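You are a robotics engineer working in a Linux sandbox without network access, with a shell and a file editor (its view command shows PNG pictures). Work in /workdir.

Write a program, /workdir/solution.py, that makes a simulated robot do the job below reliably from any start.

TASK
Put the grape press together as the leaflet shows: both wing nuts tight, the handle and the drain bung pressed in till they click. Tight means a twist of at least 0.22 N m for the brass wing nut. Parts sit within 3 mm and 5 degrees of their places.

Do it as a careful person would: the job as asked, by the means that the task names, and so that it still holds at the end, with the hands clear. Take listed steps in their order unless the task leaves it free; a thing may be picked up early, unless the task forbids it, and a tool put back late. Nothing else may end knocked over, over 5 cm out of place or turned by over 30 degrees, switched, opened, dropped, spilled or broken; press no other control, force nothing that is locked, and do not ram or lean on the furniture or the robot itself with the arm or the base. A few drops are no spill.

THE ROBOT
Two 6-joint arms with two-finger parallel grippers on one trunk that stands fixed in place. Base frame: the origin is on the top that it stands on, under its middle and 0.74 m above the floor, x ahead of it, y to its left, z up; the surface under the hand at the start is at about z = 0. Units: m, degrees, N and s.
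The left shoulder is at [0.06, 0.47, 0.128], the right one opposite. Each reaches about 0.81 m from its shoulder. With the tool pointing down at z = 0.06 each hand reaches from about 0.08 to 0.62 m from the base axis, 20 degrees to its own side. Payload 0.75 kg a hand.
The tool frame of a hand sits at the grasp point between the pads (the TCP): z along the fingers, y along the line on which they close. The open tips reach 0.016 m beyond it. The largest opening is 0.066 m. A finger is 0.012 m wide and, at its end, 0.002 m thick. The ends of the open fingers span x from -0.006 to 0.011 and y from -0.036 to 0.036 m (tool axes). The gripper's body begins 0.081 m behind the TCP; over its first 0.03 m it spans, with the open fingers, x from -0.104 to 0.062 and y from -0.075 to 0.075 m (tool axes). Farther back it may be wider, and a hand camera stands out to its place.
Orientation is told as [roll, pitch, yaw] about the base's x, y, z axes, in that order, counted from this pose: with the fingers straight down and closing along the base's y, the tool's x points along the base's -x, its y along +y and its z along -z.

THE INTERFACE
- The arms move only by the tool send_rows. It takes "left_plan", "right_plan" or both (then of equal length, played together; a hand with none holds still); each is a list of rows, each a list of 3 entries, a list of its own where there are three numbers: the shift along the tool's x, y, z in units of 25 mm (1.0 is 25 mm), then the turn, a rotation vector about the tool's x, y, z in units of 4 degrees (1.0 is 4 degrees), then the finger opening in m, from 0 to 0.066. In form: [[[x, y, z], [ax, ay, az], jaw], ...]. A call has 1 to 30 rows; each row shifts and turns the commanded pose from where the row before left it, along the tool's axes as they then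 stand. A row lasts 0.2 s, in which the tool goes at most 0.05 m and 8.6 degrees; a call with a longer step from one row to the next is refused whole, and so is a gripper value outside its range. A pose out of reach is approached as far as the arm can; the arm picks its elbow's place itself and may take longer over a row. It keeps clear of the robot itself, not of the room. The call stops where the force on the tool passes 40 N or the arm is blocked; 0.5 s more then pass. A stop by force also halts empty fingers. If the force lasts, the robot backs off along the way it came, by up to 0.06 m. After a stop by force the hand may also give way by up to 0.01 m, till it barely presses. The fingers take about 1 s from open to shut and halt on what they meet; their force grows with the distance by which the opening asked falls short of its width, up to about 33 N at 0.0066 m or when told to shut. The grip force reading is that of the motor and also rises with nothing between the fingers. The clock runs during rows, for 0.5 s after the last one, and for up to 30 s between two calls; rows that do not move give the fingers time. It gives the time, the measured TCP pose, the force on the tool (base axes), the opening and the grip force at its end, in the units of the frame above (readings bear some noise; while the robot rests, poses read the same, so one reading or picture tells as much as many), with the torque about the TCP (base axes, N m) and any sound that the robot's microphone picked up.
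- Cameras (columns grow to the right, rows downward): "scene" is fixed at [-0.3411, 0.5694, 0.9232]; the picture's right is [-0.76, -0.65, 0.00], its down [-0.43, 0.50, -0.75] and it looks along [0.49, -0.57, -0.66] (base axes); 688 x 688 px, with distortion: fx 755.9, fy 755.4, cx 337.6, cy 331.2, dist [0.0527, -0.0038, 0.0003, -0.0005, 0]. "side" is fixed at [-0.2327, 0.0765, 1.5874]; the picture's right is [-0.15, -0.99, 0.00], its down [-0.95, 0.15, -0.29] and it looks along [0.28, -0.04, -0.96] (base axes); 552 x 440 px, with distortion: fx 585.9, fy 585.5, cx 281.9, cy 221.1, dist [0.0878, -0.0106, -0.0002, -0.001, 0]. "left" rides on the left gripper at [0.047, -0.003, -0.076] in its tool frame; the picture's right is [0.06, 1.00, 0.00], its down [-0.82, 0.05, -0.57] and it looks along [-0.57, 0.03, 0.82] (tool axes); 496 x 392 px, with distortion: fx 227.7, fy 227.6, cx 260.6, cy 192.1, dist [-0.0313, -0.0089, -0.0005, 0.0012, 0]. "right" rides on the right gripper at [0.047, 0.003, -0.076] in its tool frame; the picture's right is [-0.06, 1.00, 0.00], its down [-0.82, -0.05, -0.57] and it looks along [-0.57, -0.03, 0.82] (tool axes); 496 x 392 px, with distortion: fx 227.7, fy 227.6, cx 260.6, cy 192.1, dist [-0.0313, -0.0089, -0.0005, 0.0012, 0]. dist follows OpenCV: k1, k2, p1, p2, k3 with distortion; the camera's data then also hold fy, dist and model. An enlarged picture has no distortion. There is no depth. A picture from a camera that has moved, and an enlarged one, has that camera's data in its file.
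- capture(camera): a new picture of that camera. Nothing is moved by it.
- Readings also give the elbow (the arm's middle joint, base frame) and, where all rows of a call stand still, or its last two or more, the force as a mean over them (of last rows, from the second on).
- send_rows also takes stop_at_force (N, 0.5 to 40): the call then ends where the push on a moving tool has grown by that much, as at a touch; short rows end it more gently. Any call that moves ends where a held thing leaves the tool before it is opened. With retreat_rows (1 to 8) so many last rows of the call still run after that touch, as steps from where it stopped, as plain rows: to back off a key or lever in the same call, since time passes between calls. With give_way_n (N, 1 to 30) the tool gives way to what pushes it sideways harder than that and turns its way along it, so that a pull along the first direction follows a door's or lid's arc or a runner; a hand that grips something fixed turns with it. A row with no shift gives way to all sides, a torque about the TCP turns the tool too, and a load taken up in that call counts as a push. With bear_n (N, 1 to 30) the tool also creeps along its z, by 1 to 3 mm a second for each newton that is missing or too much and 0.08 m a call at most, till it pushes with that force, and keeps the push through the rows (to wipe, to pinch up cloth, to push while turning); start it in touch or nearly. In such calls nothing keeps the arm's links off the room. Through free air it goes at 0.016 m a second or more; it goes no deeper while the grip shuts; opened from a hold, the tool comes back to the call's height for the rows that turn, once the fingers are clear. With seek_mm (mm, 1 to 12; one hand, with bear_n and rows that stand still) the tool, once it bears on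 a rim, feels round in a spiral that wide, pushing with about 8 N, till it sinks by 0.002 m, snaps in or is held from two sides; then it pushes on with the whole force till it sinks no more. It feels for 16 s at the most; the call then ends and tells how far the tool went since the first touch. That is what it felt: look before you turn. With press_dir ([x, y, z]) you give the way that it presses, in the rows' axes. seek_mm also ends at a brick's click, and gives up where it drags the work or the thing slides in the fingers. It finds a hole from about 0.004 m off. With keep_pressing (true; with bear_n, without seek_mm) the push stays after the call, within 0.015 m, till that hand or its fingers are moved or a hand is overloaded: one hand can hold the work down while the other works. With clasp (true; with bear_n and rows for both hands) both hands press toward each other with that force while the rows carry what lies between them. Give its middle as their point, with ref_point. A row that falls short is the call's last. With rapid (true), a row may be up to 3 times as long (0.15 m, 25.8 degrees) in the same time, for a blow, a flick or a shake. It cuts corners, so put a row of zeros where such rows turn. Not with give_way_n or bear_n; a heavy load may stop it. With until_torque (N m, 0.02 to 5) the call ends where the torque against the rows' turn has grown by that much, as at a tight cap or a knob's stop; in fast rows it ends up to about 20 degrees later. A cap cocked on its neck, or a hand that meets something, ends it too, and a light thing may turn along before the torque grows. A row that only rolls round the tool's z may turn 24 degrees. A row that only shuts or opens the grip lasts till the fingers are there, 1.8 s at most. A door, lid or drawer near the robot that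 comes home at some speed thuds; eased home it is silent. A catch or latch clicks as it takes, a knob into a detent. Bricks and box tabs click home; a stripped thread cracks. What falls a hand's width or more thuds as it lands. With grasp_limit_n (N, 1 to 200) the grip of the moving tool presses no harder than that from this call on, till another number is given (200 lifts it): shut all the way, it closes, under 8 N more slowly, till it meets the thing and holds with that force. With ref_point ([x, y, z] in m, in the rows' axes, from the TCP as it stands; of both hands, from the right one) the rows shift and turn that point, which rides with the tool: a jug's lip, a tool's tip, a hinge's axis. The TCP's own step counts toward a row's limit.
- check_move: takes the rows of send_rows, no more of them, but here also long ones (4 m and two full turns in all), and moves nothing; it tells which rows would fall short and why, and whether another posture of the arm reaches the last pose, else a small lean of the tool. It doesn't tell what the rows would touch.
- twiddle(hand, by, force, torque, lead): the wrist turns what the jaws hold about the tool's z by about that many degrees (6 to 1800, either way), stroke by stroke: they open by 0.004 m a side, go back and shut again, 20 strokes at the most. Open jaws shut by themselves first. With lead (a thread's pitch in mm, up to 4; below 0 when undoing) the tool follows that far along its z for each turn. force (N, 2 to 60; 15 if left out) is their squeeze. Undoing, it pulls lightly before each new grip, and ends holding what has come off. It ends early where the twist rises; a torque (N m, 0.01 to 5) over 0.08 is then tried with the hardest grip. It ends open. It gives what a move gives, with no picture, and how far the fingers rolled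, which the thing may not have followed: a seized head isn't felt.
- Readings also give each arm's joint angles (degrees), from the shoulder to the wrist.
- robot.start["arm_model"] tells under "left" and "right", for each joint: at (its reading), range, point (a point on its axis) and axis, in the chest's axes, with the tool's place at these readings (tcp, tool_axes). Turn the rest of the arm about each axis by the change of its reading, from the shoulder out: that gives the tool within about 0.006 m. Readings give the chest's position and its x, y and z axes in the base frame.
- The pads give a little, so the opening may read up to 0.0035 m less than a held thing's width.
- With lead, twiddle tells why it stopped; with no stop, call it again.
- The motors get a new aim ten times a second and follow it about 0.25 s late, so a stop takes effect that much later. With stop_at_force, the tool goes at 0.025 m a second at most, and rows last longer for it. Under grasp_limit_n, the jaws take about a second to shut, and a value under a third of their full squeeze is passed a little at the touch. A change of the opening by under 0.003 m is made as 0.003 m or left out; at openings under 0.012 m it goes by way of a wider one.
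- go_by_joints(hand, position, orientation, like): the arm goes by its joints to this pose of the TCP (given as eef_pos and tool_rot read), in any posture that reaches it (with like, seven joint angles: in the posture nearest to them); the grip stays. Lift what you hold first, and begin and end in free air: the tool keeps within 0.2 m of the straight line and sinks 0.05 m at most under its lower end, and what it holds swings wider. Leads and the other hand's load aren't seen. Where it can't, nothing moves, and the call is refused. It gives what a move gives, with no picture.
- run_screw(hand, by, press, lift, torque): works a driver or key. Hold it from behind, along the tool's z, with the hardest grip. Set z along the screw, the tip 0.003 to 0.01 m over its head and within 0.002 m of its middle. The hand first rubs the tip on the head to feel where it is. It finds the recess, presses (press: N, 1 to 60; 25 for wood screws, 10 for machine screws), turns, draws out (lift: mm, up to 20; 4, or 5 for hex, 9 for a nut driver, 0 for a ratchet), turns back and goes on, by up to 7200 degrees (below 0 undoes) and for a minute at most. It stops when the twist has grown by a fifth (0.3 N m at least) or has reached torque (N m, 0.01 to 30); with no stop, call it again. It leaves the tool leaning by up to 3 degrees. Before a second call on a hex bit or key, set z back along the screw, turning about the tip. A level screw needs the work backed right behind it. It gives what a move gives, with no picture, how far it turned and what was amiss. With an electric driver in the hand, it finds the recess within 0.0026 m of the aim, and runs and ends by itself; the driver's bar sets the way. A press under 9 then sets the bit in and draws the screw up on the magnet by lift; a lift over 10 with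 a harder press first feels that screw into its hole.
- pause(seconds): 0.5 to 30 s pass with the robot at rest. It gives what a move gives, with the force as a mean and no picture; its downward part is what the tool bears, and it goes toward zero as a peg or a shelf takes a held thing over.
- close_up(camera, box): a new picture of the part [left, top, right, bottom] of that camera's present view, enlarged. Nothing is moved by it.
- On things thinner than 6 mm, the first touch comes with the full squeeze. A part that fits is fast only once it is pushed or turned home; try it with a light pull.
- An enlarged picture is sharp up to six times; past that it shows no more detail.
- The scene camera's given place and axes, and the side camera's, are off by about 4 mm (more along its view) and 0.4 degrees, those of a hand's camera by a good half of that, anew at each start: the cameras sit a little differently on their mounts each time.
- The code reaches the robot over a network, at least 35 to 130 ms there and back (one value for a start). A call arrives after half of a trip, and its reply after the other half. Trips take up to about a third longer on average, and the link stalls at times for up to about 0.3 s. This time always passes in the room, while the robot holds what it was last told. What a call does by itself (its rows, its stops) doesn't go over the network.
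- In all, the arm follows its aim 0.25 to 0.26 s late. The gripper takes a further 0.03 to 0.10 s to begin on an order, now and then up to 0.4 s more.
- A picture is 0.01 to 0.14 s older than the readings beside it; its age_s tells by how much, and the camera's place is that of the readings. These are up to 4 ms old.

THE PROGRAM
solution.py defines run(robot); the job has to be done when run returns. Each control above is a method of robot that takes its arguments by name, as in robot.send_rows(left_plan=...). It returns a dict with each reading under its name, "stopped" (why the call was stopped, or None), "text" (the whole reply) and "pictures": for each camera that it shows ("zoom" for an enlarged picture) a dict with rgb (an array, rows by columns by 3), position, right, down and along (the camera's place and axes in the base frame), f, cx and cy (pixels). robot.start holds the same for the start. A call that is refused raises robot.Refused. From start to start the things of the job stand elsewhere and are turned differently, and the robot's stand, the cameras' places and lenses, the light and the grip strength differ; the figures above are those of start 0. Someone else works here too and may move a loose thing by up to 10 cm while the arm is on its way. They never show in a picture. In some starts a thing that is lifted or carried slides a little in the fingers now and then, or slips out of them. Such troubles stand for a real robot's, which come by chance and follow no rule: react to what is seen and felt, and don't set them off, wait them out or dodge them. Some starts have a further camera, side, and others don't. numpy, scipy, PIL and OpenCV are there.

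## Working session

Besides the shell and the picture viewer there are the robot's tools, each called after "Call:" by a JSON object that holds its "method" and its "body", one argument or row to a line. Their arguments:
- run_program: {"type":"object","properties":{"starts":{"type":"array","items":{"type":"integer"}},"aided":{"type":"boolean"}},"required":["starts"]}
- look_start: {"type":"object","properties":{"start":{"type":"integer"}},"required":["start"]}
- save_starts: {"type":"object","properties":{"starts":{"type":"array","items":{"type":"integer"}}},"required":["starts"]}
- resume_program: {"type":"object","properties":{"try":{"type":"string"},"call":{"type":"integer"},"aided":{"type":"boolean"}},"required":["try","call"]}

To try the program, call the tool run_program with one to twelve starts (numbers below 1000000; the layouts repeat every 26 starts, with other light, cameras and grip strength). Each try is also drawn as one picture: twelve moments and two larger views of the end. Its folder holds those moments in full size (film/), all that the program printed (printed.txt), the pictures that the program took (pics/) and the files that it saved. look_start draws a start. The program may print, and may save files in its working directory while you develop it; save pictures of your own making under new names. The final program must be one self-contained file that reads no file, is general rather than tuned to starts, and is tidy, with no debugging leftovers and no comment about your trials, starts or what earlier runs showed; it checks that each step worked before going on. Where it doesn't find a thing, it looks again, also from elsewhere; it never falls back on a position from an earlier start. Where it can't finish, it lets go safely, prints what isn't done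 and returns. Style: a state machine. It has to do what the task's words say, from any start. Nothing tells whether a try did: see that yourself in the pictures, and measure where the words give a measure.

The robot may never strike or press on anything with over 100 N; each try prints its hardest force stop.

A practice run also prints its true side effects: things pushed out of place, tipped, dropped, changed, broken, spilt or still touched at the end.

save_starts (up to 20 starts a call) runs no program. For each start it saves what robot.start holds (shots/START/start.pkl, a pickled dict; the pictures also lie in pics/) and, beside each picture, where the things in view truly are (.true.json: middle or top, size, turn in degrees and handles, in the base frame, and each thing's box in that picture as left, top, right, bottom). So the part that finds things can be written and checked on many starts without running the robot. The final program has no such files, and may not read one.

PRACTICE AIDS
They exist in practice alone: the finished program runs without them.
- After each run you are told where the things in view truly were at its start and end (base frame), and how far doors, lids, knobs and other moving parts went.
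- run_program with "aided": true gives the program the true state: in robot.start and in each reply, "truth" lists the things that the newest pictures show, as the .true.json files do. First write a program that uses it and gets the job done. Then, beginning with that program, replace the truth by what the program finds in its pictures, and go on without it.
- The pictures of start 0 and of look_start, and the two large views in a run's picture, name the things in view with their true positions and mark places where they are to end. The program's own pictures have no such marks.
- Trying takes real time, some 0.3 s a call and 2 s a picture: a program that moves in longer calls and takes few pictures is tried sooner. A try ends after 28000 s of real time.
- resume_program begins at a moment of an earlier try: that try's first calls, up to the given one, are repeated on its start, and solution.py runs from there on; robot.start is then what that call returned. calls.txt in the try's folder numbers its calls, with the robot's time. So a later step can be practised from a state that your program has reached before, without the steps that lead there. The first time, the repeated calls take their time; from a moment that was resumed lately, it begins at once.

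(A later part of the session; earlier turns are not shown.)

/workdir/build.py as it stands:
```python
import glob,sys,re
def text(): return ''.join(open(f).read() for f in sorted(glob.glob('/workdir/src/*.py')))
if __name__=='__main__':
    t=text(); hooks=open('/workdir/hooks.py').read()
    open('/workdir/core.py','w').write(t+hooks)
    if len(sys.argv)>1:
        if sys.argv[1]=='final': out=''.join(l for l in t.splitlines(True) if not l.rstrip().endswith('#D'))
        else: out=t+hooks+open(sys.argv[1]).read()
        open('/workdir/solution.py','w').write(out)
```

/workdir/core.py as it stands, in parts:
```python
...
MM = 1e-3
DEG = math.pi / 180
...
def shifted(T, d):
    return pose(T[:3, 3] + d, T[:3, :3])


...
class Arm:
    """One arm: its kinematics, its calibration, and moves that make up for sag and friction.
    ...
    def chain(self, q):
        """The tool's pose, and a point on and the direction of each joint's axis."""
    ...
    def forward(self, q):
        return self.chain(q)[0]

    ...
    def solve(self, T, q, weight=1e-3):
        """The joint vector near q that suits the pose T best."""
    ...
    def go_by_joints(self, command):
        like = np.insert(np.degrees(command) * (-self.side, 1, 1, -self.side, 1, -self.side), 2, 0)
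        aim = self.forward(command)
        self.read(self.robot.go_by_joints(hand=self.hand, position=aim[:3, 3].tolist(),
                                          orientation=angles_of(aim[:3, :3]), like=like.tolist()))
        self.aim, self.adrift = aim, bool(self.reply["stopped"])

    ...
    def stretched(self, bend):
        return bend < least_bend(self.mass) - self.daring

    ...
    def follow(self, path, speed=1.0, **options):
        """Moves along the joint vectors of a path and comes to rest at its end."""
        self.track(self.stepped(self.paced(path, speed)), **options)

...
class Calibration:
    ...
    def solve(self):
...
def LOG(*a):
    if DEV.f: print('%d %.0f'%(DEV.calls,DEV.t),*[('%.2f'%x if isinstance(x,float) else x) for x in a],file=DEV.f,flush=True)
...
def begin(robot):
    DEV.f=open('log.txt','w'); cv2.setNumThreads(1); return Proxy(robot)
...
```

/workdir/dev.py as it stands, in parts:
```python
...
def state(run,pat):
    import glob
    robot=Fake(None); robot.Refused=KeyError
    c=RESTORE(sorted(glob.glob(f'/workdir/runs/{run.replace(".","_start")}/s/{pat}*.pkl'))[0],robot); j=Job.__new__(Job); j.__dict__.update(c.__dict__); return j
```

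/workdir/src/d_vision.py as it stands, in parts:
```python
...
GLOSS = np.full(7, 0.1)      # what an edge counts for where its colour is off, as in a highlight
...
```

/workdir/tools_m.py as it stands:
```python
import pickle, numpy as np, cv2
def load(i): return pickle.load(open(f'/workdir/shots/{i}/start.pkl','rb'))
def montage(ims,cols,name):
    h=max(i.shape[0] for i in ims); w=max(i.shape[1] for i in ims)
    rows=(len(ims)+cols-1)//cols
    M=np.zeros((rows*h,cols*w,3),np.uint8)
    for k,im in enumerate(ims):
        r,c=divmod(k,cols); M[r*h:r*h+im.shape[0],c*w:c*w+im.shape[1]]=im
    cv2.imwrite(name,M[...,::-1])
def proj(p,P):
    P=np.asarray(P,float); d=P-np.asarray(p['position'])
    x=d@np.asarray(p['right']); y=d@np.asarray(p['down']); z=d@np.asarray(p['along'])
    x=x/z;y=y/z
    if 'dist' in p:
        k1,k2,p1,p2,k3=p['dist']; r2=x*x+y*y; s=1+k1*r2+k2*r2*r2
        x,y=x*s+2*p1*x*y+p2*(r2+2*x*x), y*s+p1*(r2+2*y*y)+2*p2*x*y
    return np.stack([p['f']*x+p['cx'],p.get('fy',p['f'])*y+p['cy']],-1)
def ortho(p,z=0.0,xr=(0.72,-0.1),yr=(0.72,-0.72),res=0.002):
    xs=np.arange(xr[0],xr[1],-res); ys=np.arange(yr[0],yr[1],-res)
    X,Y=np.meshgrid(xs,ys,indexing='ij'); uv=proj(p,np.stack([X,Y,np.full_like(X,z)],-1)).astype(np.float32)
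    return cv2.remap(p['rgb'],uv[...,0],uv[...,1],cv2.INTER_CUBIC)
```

```bash
cd /workdir
cat > tmp/h3.py <<'E'
from dev import *
for r,p in (('044.57','*found'),('044.52','*found'),('044.68','*found'),('044.61','*found')):
    c=state(r,p); print(r,[a.offsets/DEG for a in c.arms])
c=state('044.57','0659'); print(c.arms[1].bias/DEG,c.arms[1].more_play/DEG,c.arms[1].daring/DEG)
E
./py tmp/h3.py; cat > x_set.py <<'E'
def run(robot):
    robot=begin(robot); arm=Arm(robot,'right'); rng=np.random.default_rng(0)
    arm.go_by_joints(np.array([8,-22,88,0,105,8])*DEG)
    arm.follow([arm.q,np.array([60,5,75,0,100,-60])*DEG])
    for q3 in (46,56,70):
        q=np.array([63,0,q3,0,0,-60])*DEG
        q[1]=min(np.arange(0,60,.2)*DEG,key=lambda a:abs(arm.chain(q+(0,a,0,0,0,0))[1][3][2]-0.40)); q[4]=176*DEG-q[1]-q[2]
        arm.follow([arm.q,q]); T0=arm.forward(q); LOG('q',q/DEG,T0[:3,3],arm.stretched(q[2]))
        for k in range(7):
            T=shifted(T0,rng.uniform(-1,1,3)*(3,3,6)*MM); s=''
            for t in range(3):
                g=arm.solve(T,arm.q); arm.follow([arm.q,g],0.3)
                s+=' %s %s'%(((arm.tool-T)[:3,3]*1e3).round(1),((arm.q-g)/DEG)[[1,2,4]].round(1))
            LOG(s,'b',(arm.bias/DEG)[[1,2,4]],'p',(arm.more_play/DEG)[[1,2,4]])
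E
python3 build.py x_set.py
```

```text
044.57 [array([-1.02,  0.38, -0.4 ,  2.51,  1.  ,  1.34]), array([ 0.57, -0.24,  0.34, -1.18,  0.23,  4.23])]
044.52 [array([ 0.99, -0.2 , -0.26, -3.31, -1.49,  0.86]), array([ 1.68,  0.46, -0.5 , -5.98, -0.  , -1.37])]
044.68 [array([ 0.51,  0.04, -0.09, -2.16, -0.1 , -2.32]), array([-0.43, -0.08,  0.26, -0.48,  1.08, -0.76])]
044.61 [array([-0.13,  0.03,  0.03,  1.04,  0.86,  0.89]), array([-0.16, -0.48,  0.52,  0.55, -0.4 , -1.11])]
[-0.39 -0.24  0.7  -0.08 -0.63 -0.48] [ 0.22 -0.04 -0.12 -0.15  0.16 -0.18] 13.0
```

Call:
{"method": "run_program", "body": {
  "starts": [57]
}}

```text
start 57: the program ran to its end; ended at 125 s after 68 calls; force stops 0; side effects: none; picture: runs/046_start57/film.png
truly, at the start (base frame, m): oak stave middle [0.153, 0.087, 0.066], turned -77.0 degrees; oak stave middle [0.203, 0.098, 0.066], turned -77.0 degrees; oak stave middle [0.163, 0.042, 0.066], turned -77.0 degrees; oak stave middle [0.213, 0.053, 0.066], turned -77.0 degrees; oak stave middle [0.173, -0.003, 0.066], turned -77.0 degrees; oak stave middle [0.223, 0.008, 0.066], turned -77.0 degrees; oak stave middle [0.113, -0.206, 0.066], turned -76.0 degrees; oak stave middle [0.163, -0.194, 0.066], turned -76.0 degrees; oak stave middle [0.124, -0.251, 0.066], turned -76.0 degrees; oak stave middle [0.174, -0.238, 0.066], turned -76.0 degrees; oak stave middle [0.134, -0.295, 0.066], turned -76.0 degrees; oak stave middle [0.185, -0.283, 0.066], turned -76.0 degrees; black eared hoop middle [0.416, 0.011, 0.008], turned -96.0 degrees; tinned top hoop middle [0.367, -0.323, 0.01], turned -56.0 degrees; press follower middle [0.461, -0.523, 0.042], turned 69.0 degrees; red press beam middle [0.336, 0.325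, 0.056], turned -22.0 degrees
truly, at the end (base frame, m): oak stave middle [0.153, 0.087, 0.066], turned -77.0 degrees; oak stave middle [0.203, 0.098, 0.066], turned -77.0 degrees; oak stave middle [0.163, 0.042, 0.066], turned -77.0 degrees; oak stave middle [0.213, 0.053, 0.066], turned -77.0 degrees; oak stave middle [0.173, -0.003, 0.066], turned -77.0 degrees; oak stave middle [0.223, 0.008, 0.066], turned -77.0 degrees; oak stave middle [0.113, -0.206, 0.066], turned -76.0 degrees; oak stave middle [0.163, -0.194, 0.066], turned -76.0 degrees; oak stave middle [0.124, -0.251, 0.066], turned -76.0 degrees; oak stave middle [0.174, -0.238, 0.066], turned -76.0 degrees; oak stave middle [0.134, -0.295, 0.066], turned -76.0 degrees; oak stave middle [0.185, -0.283, 0.066], turned -76.0 degrees; black eared hoop middle [0.416, 0.011, 0.008], turned -96.0 degrees; tinned top hoop middle [0.367, -0.323, 0.01], turned -56.0 degrees; press follower middle [0.461, -0.523, 0.042], turned 69.0 degrees; red press beam middle [0.336, 0.325, 0.056], turned -22.0 degrees
```

```bash
cd /workdir; cut -d' ' -f3- runs/046_start57/log.txt | sed 's/  */ /g' | cut -c1-200
```

```text
q [ 63. 33.6 46. 0. 96.4 -60. ] [ 0.3 -0. 0.2] True
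 [ 0. -0.1 -1.7] [ 0. 0.2 -0.1] [-0.5 -0. -2.2] [ 0. 0.4 -0.2] [-0.8 -0.2 -0.3] [-0. 0.1 0.1] b [-0.07 0.02 -0.06] p [-0.06 0. 0.14]
 [-1.9 0.3 0.1] [ 0.1 -0.2 0.3] [0.3 0.3 0.3] [ 0.1 -0.2 0. ] [-0.3 -0.1 3.1] [-0.2 -0.2 0.2] b [-0.07 0.02 -0.06] p [-0.06 0. 0.14]
 [0.6 0.1 1. ] [ 0.1 -0.3 0.1] [ 0.2 -0.3 -4.4] [ 0.1 0.7 -0.4] [-0.6 0.2 -3.6] [-0.1 0.8 -0.6] b [-0.06 -0.1 0.11] p [-0.11 0.25 0.28]
 [-0.1 -1.6 -3.4] [-0.2 1. -0.4] [ 0.2 0.9 -3.8] [ 0.4 -0. -0.1] [0.2 0.9 3.3] [-0. -0.5 0.1] b [ 0. -0.31 0.24] p [-0.04 0.04 0.15]
 [-0.2 0.1 -2.2] [0.2 0.1 0. ] [0.7 0.4 1.3] [ 0. -0.3 0. ] [-0.2 0.6 -0.5] [ 0.5 -0.8 0.6] b [-0. -0.21 0.24] p [-0.03 -0.06 0.15]
 [-1.5 -0.4 3.6] [-0.1 -0.5 0.6] [-0.4 0.3 0.5] [ 0.2 -0.4 0.3] [-0.5 0.2 -3.9] [ 0.2 0.5 -0.3] b [-0.07 -0.06 0.12] p [-0.1 0.09 0.27]
 [-0.5 0.6 -0.8] [ 0.2 -0.1 0. ] [ 0.4 -0.3 0.3] [-0. -0. 0.1] [-0.9 0.1 3.3] [-0. -0.6 0.5] b [-0.06 -0.05 -0.07] p [-0.1 0.1 0.28]
q [ 63. 27.6 56. 0. 92.4 -60. ] [ 0.29 -0.02 0.2 ] False
 [-1.7 0.4 3.8] [-0.2 -0.3 0.3] [ 0.8 -0.9 0.2] [-0.2 0.4 -0.3] [ 0.4 -0.6 -0.4] [-0.2 0.4 -0.3] b [ 0.06 -0.13 0.08] p [0.06 0.05 0.11]
 [-0. 0.1 -1.3] [ 0.2 -0.1 0.1] [0.1 0.1 0.7] [-0.2 0.1 -0.2] [ 0.2 1.5 -0.6] [ 0.4 -0.5 0.2] b [-0.09 0.04 0.04] p [-0.2 -0.15 -0.07]
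 [ 0. -0.9 0. ] [-0.2 0.3 -0.1] [-0.3 -0.7 0.8] [-0.1 0.1 0.1] [0.5 0.7 0.4] [ 0.2 -0.4 0.2] b [-0.05 0.06 -0.03] p [-0.17 -0.15 -0.08]
 [ 1. 0.4 -2.2] [ 0.2 0. -0.2] [-0.6 0.5 0.5] [-0.1 0.1 -0.2] [ 0.4 -0. -0.1] [ 0.2 -0.4 0.3] b [-0.17 0.18 -0.03] p [-0.2 -0.15 -0.17]
 [-0.3 -0.5 -1. ] [-0.1 0.3 -0.1] [-0.2 -0.3 -0. ] [-0.1 0.2 -0.1] [-0.3 0.3 0.7] [-0.1 -0. -0.1] b [-0.08 0. 0.07] p [-0.11 0.02 -0.07]
 [-0.6 -0.6 -0.2] [-0.3 0.6 -0.3] [ 0.6 -0. 0.6] [-0.1 -0. -0.1] [-0.4 -0.8 0.5] [-0. -0.1 0.3] b [ 0.06 -0.19 0.11] p [ 0.03 0.22 -0.03]
 [-0.2 0.9 -2.6] [ 0.4 -0.1 0. ] [-0.7 0.4 -0.3] [ 0. -0. 0.] [ 0.3 0.1 -0.3] [ 0.1 -0. -0. ] b [-0.1 -0.15 0.1 ] p [ 0.19 0.25 -0.02]
q [ 63. 18.6 70. 0. 87.4 -60. ] [ 0.27 -0.05 0.2 ] False
 [-0.7 -0.5 -1.8] [ 0.1 0.3 -0. ] [0.9 1.4 2.4] [ 0. -0.5 0. ] [0.1 0.4 0.3] [ 0. -0.1 0. ] b [-0. -0.1 0.1] p [ 0.05 -0.05 -0.03]
 [ 1.6 -0.6 1.7] [-0. -0.3 0.2] [-1.1 -0.4 -1.7] [-0.1 0.4 -0.1] [ 0.1 -0.3 -0.5] [-0.1 0.2 -0.1] b [ 0.02 -0.22 0.14] p [ 0.07 -0.08 -0.09]
 [-0.7 1. -1.6] [ 0.3 -0.2 0.1] [-0. -0.1 -0.5] [-0.1 0.2 -0.2] [0.2 0.2 0.5] [-0. -0. -0.1] b [-0.05 -0.21 0.18] p [-0.04 -0.15 -0.14]
 [0. 0.7 0. ] [ 0.1 -0.1 -0. ] [ 0.9 -0.2 -0.1] [ 0. -0. -0.] [ 0.6 -0.7 -1.6] [ 0. 0.2 -0.1] b [-0.12 -0.23 0.19] p [-0.05 -0.15 -0.14]
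 [-0.2 -0.3 -0.4] [ 0.1 -0.1 0.3] [-0.5 0.1 0.6] [ 0.1 -0.2 0.2] [-0.1 0.1 -1.4] [ 0. 0.2 -0.2] b [-0.19 -0.25 0.09] p [ 0.02 -0.15 -0.17]
 [ 0.6 -0.5 -0.1] [-0.1 0.2 -0.2] [ 0.1 0.1 -0.1] [-0.1 0.2 -0.3] [0.4 1.9 0.3] [ 0.4 -0.6 0.2] b [-0.24 -0.18 0.19] p [-0.03 -0.15 -0.14]
 [-0.3 0.7 1.3] [ 0.1 -0.3 0.2] [-1.5 0.1 -2.5] [ 0. 0.4 -0.3] [-0.6 0.1 -0.6] [-0. 0.1 -0.1] b [-0.26 -0.26 0.24] p [-0. -0.1 -0.15]
```

```bash
cd /workdir; sed -n '105,184p' src/g_find.py | grep -n -A22 'def viewpoints\|def travel_time' | head -50; sed -n '114,145p' src/b_mesh.py; ./lg 044_start53 130 | awk '$1>=318 && $1<=360' | grep -v share | head -24; for s in 52 53 57 58 61 64 68; do ./lg 044_start$s 100 | grep -m2 '== .*bung'; done
```

```text
65:def viewpoints(arm, target, distances, slants=(0, 20, 40), aside=-13 * DEG):
66-    """Postures from which the hand camera has the target between the open fingers."""
67-    toward, found = rot_y(aside), []
68-    for slant in slants:
69-        for bearing in np.arange(0, 360, 45) if slant else (0,):
70-            for spin in np.arange(0, 360, 30):
71-                R = rot_z(bearing * DEG) @ rot_y(slant * DEG) @ rot_z(spin * DEG) @ FINGERS_DOWN
72-                for distance in distances:
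73-                    T = pose(target - R[:, 2] * distance, R @ toward.T) @ pose(-arm.mount[:3, 3])
74-                    found += [q for q in arm.postures(T) if q[4] > 20 * DEG and abs(q[3]) < 80 * DEG and q[2] > 50 * DEG]
75-    return found
76-
77-
78:def travel_time(arm, a, b):
79-    d = offset(arm.forward(a), arm.forward(b))
80-    return max(norm(d[:3]) / 0.16, np.abs(a - b).max() / (37 * DEG))


class Solid:
    """A box, or a tube about its z axis, in some frame."""

    def __init__(self, T, half, bore=None):
        self.T, self.half, self.bore = T, np.asarray(half, float), bore
        reach = np.abs(T[:3, :3]) @ self.half
        self.low, self.high = T[:3, 3] - reach, T[:3, 3] + reach

    def moved(self, T):
        return Solid(T @ self.T, self.half, self.bore)

    def distance(self, points):
        local = (points - self.T[:3, 3]) @ self.T[:3, :3]
        if self.bore is None:
            d = np.abs(local) - self.half
        else:
            r = np.hypot(local[:, 0], local[:, 1])
            d = np.stack([np.maximum(r - self.half[0], self.bore - r if self.bore else -1.0),
                          np.abs(local[:, 2]) - self.half[2]], 1)
        return np.linalg.norm(np.maximum(d, 0), axis=1) + np.minimum(d.max(1), 0)


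def box(x, y, z0, z1, at=(0, 0)):
    """A box from sizes in mm."""
    return Solid(pose(np.r_[at, (z0 + z1) / 2] * MM), np.array([x, y, z1 - z0]) * MM / 2)


def tube(radius, z0, z1, bore=0.0, at=(0, 0)):
    """A cylinder or tube from sizes in mm."""
    return Solid(pose(np.r_[at, (z0 + z1) / 2] * MM), np.array([radius, radius, (z1 - z0) / 2]) * MM, bore * MM)
318 590 refit stave [-0.3 0.1 -0.2|-0.0 0.2 -0.2] 0.66 451
318 590 seated [-0.3 0.1 -0.2|-0.0 0.2 -0.2] high -0.17 False
318 590 == stave 11 left grip 2 0.89 [0.19 0.31 0.01] [ 0.24 -0.01  0.01]
321 599 refit stave [0.2 1.8 -0.2|0.2 0.1 0.2] 0.46 397 0.45
322 602 at [-0.5 0.3 -0.1|-0.1 0.1 0.2] q [-57.94 -28.45 137.15   7.77  68.18 -67.45]
323 603 shut [-0.7 0.2 -0.0|-0.1 0.1 -0.1] 10.90 33.00
324 605 !! send_rows stopped in row 6 (left hand): the held thing left the tool; cmd=meas [] [133.1, 88.7] 
325 606 SETBACK take stave 11 stopped in row 6 (left hand): the held thing left the tool;  ['grasp', 'line', 'follow']
328 606 snap held left [0.19 0.31 0.15] w 0.00
332 610 snap recover left [0.18 0.31 0.19] w 8.10
346 629 search stave [(0.63, array([0.19, 0.31, 0.06]), array([ 0., -0.,  1.]))] near [0.19 0.31 0.15]
348 632 refit stave [1.7 3.6 8.9|0.3 -0.2 2.6] 0.55 289
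349 635 == stave 11 left grip 2 0.89 [0.19 0.31 0.01] [ 0.24 -0.01  0.01]
351 639 refit stave [-0.3 -0.9 -0.9|-0.0 0.0 0.2] 0.46 394 0.46
352 642 at [-0.4 0.5 0.3|0.2 0.2 0.0] q [-57.88 -28.46 137.05   7.89  68.58 -66.89]
353 642 shut [-0.4 0.2 0.5|0.2 0.1 0.1] 10.90 33.10
356 649 hold stave [-0.2 1.5 1.0|-0.2 -0.1 -0.3] 0.62 403 w 10.90
358 652 base [0.0 0.5 -1.5|0.0 0.0 0.1] 0.51 221
823 1768 == bung right grip 3 0.51 [ 0.32 -0.38  0.01] [ 0.19 -0.11  0.01]
957 1706 == bung right grip 5 0.58 [ 0.45 -0.41  0.01] [0.19 0.   0.01]
827 1528 == relay bung right grip 8 7.28 [ 0.21 -0.55  0.01] [ 0.33 -0.55  0.01]
844 1563 == bung right grip 3 0.49 [ 0.33 -0.55  0.01] [ 0.19 -0.1   0.01]
795 1548 == bung right grip 3 1.05 [ 0.25 -0.41  0.01] [ 0.19 -0.15  0.01]
970 1800 == relay bung right grip 6 0.48 [ 0.13 -0.23  0.01] [0.12 0.01 0.01]
986 1836 == bung right grip 5 0.80 [0.12 0.01 0.01] [0.19 0.1  0.01]
1351 2499 == bung right grip 3 0.49 [ 0.3  -0.59  0.01] [ 0.19 -0.1   0.01]
1082 1967 == bung right grip 5 1.87 [ 0.09 -0.24  0.01] [0.19 0.1  0.01]
```

```bash
cd /workdir && ls && wc -l src/*
```

```text
__pycache__
build.py
core.py
dev.py
dims.py
ed.py
hooks.py
kin0.py
lg
mv.py
mv2.py
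pics
py
runs
sb
shots
solution.py
src
start0
tmp
tools_m.py
x_1.py
x_10.py
x_11.py
x_12.py
x_13.py
x_14.py
x_15.py
x_16.py
x_17.py
x_18.py
x_19.py
x_2.py
x_20.py
x_3.py
x_4.py
x_5.py
x_6.py
x_7.py
x_8.py
x_9.py
x_all.py
x_look.py
x_probe.py
x_set.py
x_steps.py
x_survey.py
   118 src/a_geom.py
   145 src/b_mesh.py
   236 src/c_parts.py
   334 src/d_vision.py
   346 src/e_arm.py
   124 src/f_space.py
   184 src/g_find.py
   139 src/h_cell.py
   182 src/i_plan.py
   208 src/j_hands.py
   444 src/k_job.py
  2460 total
```

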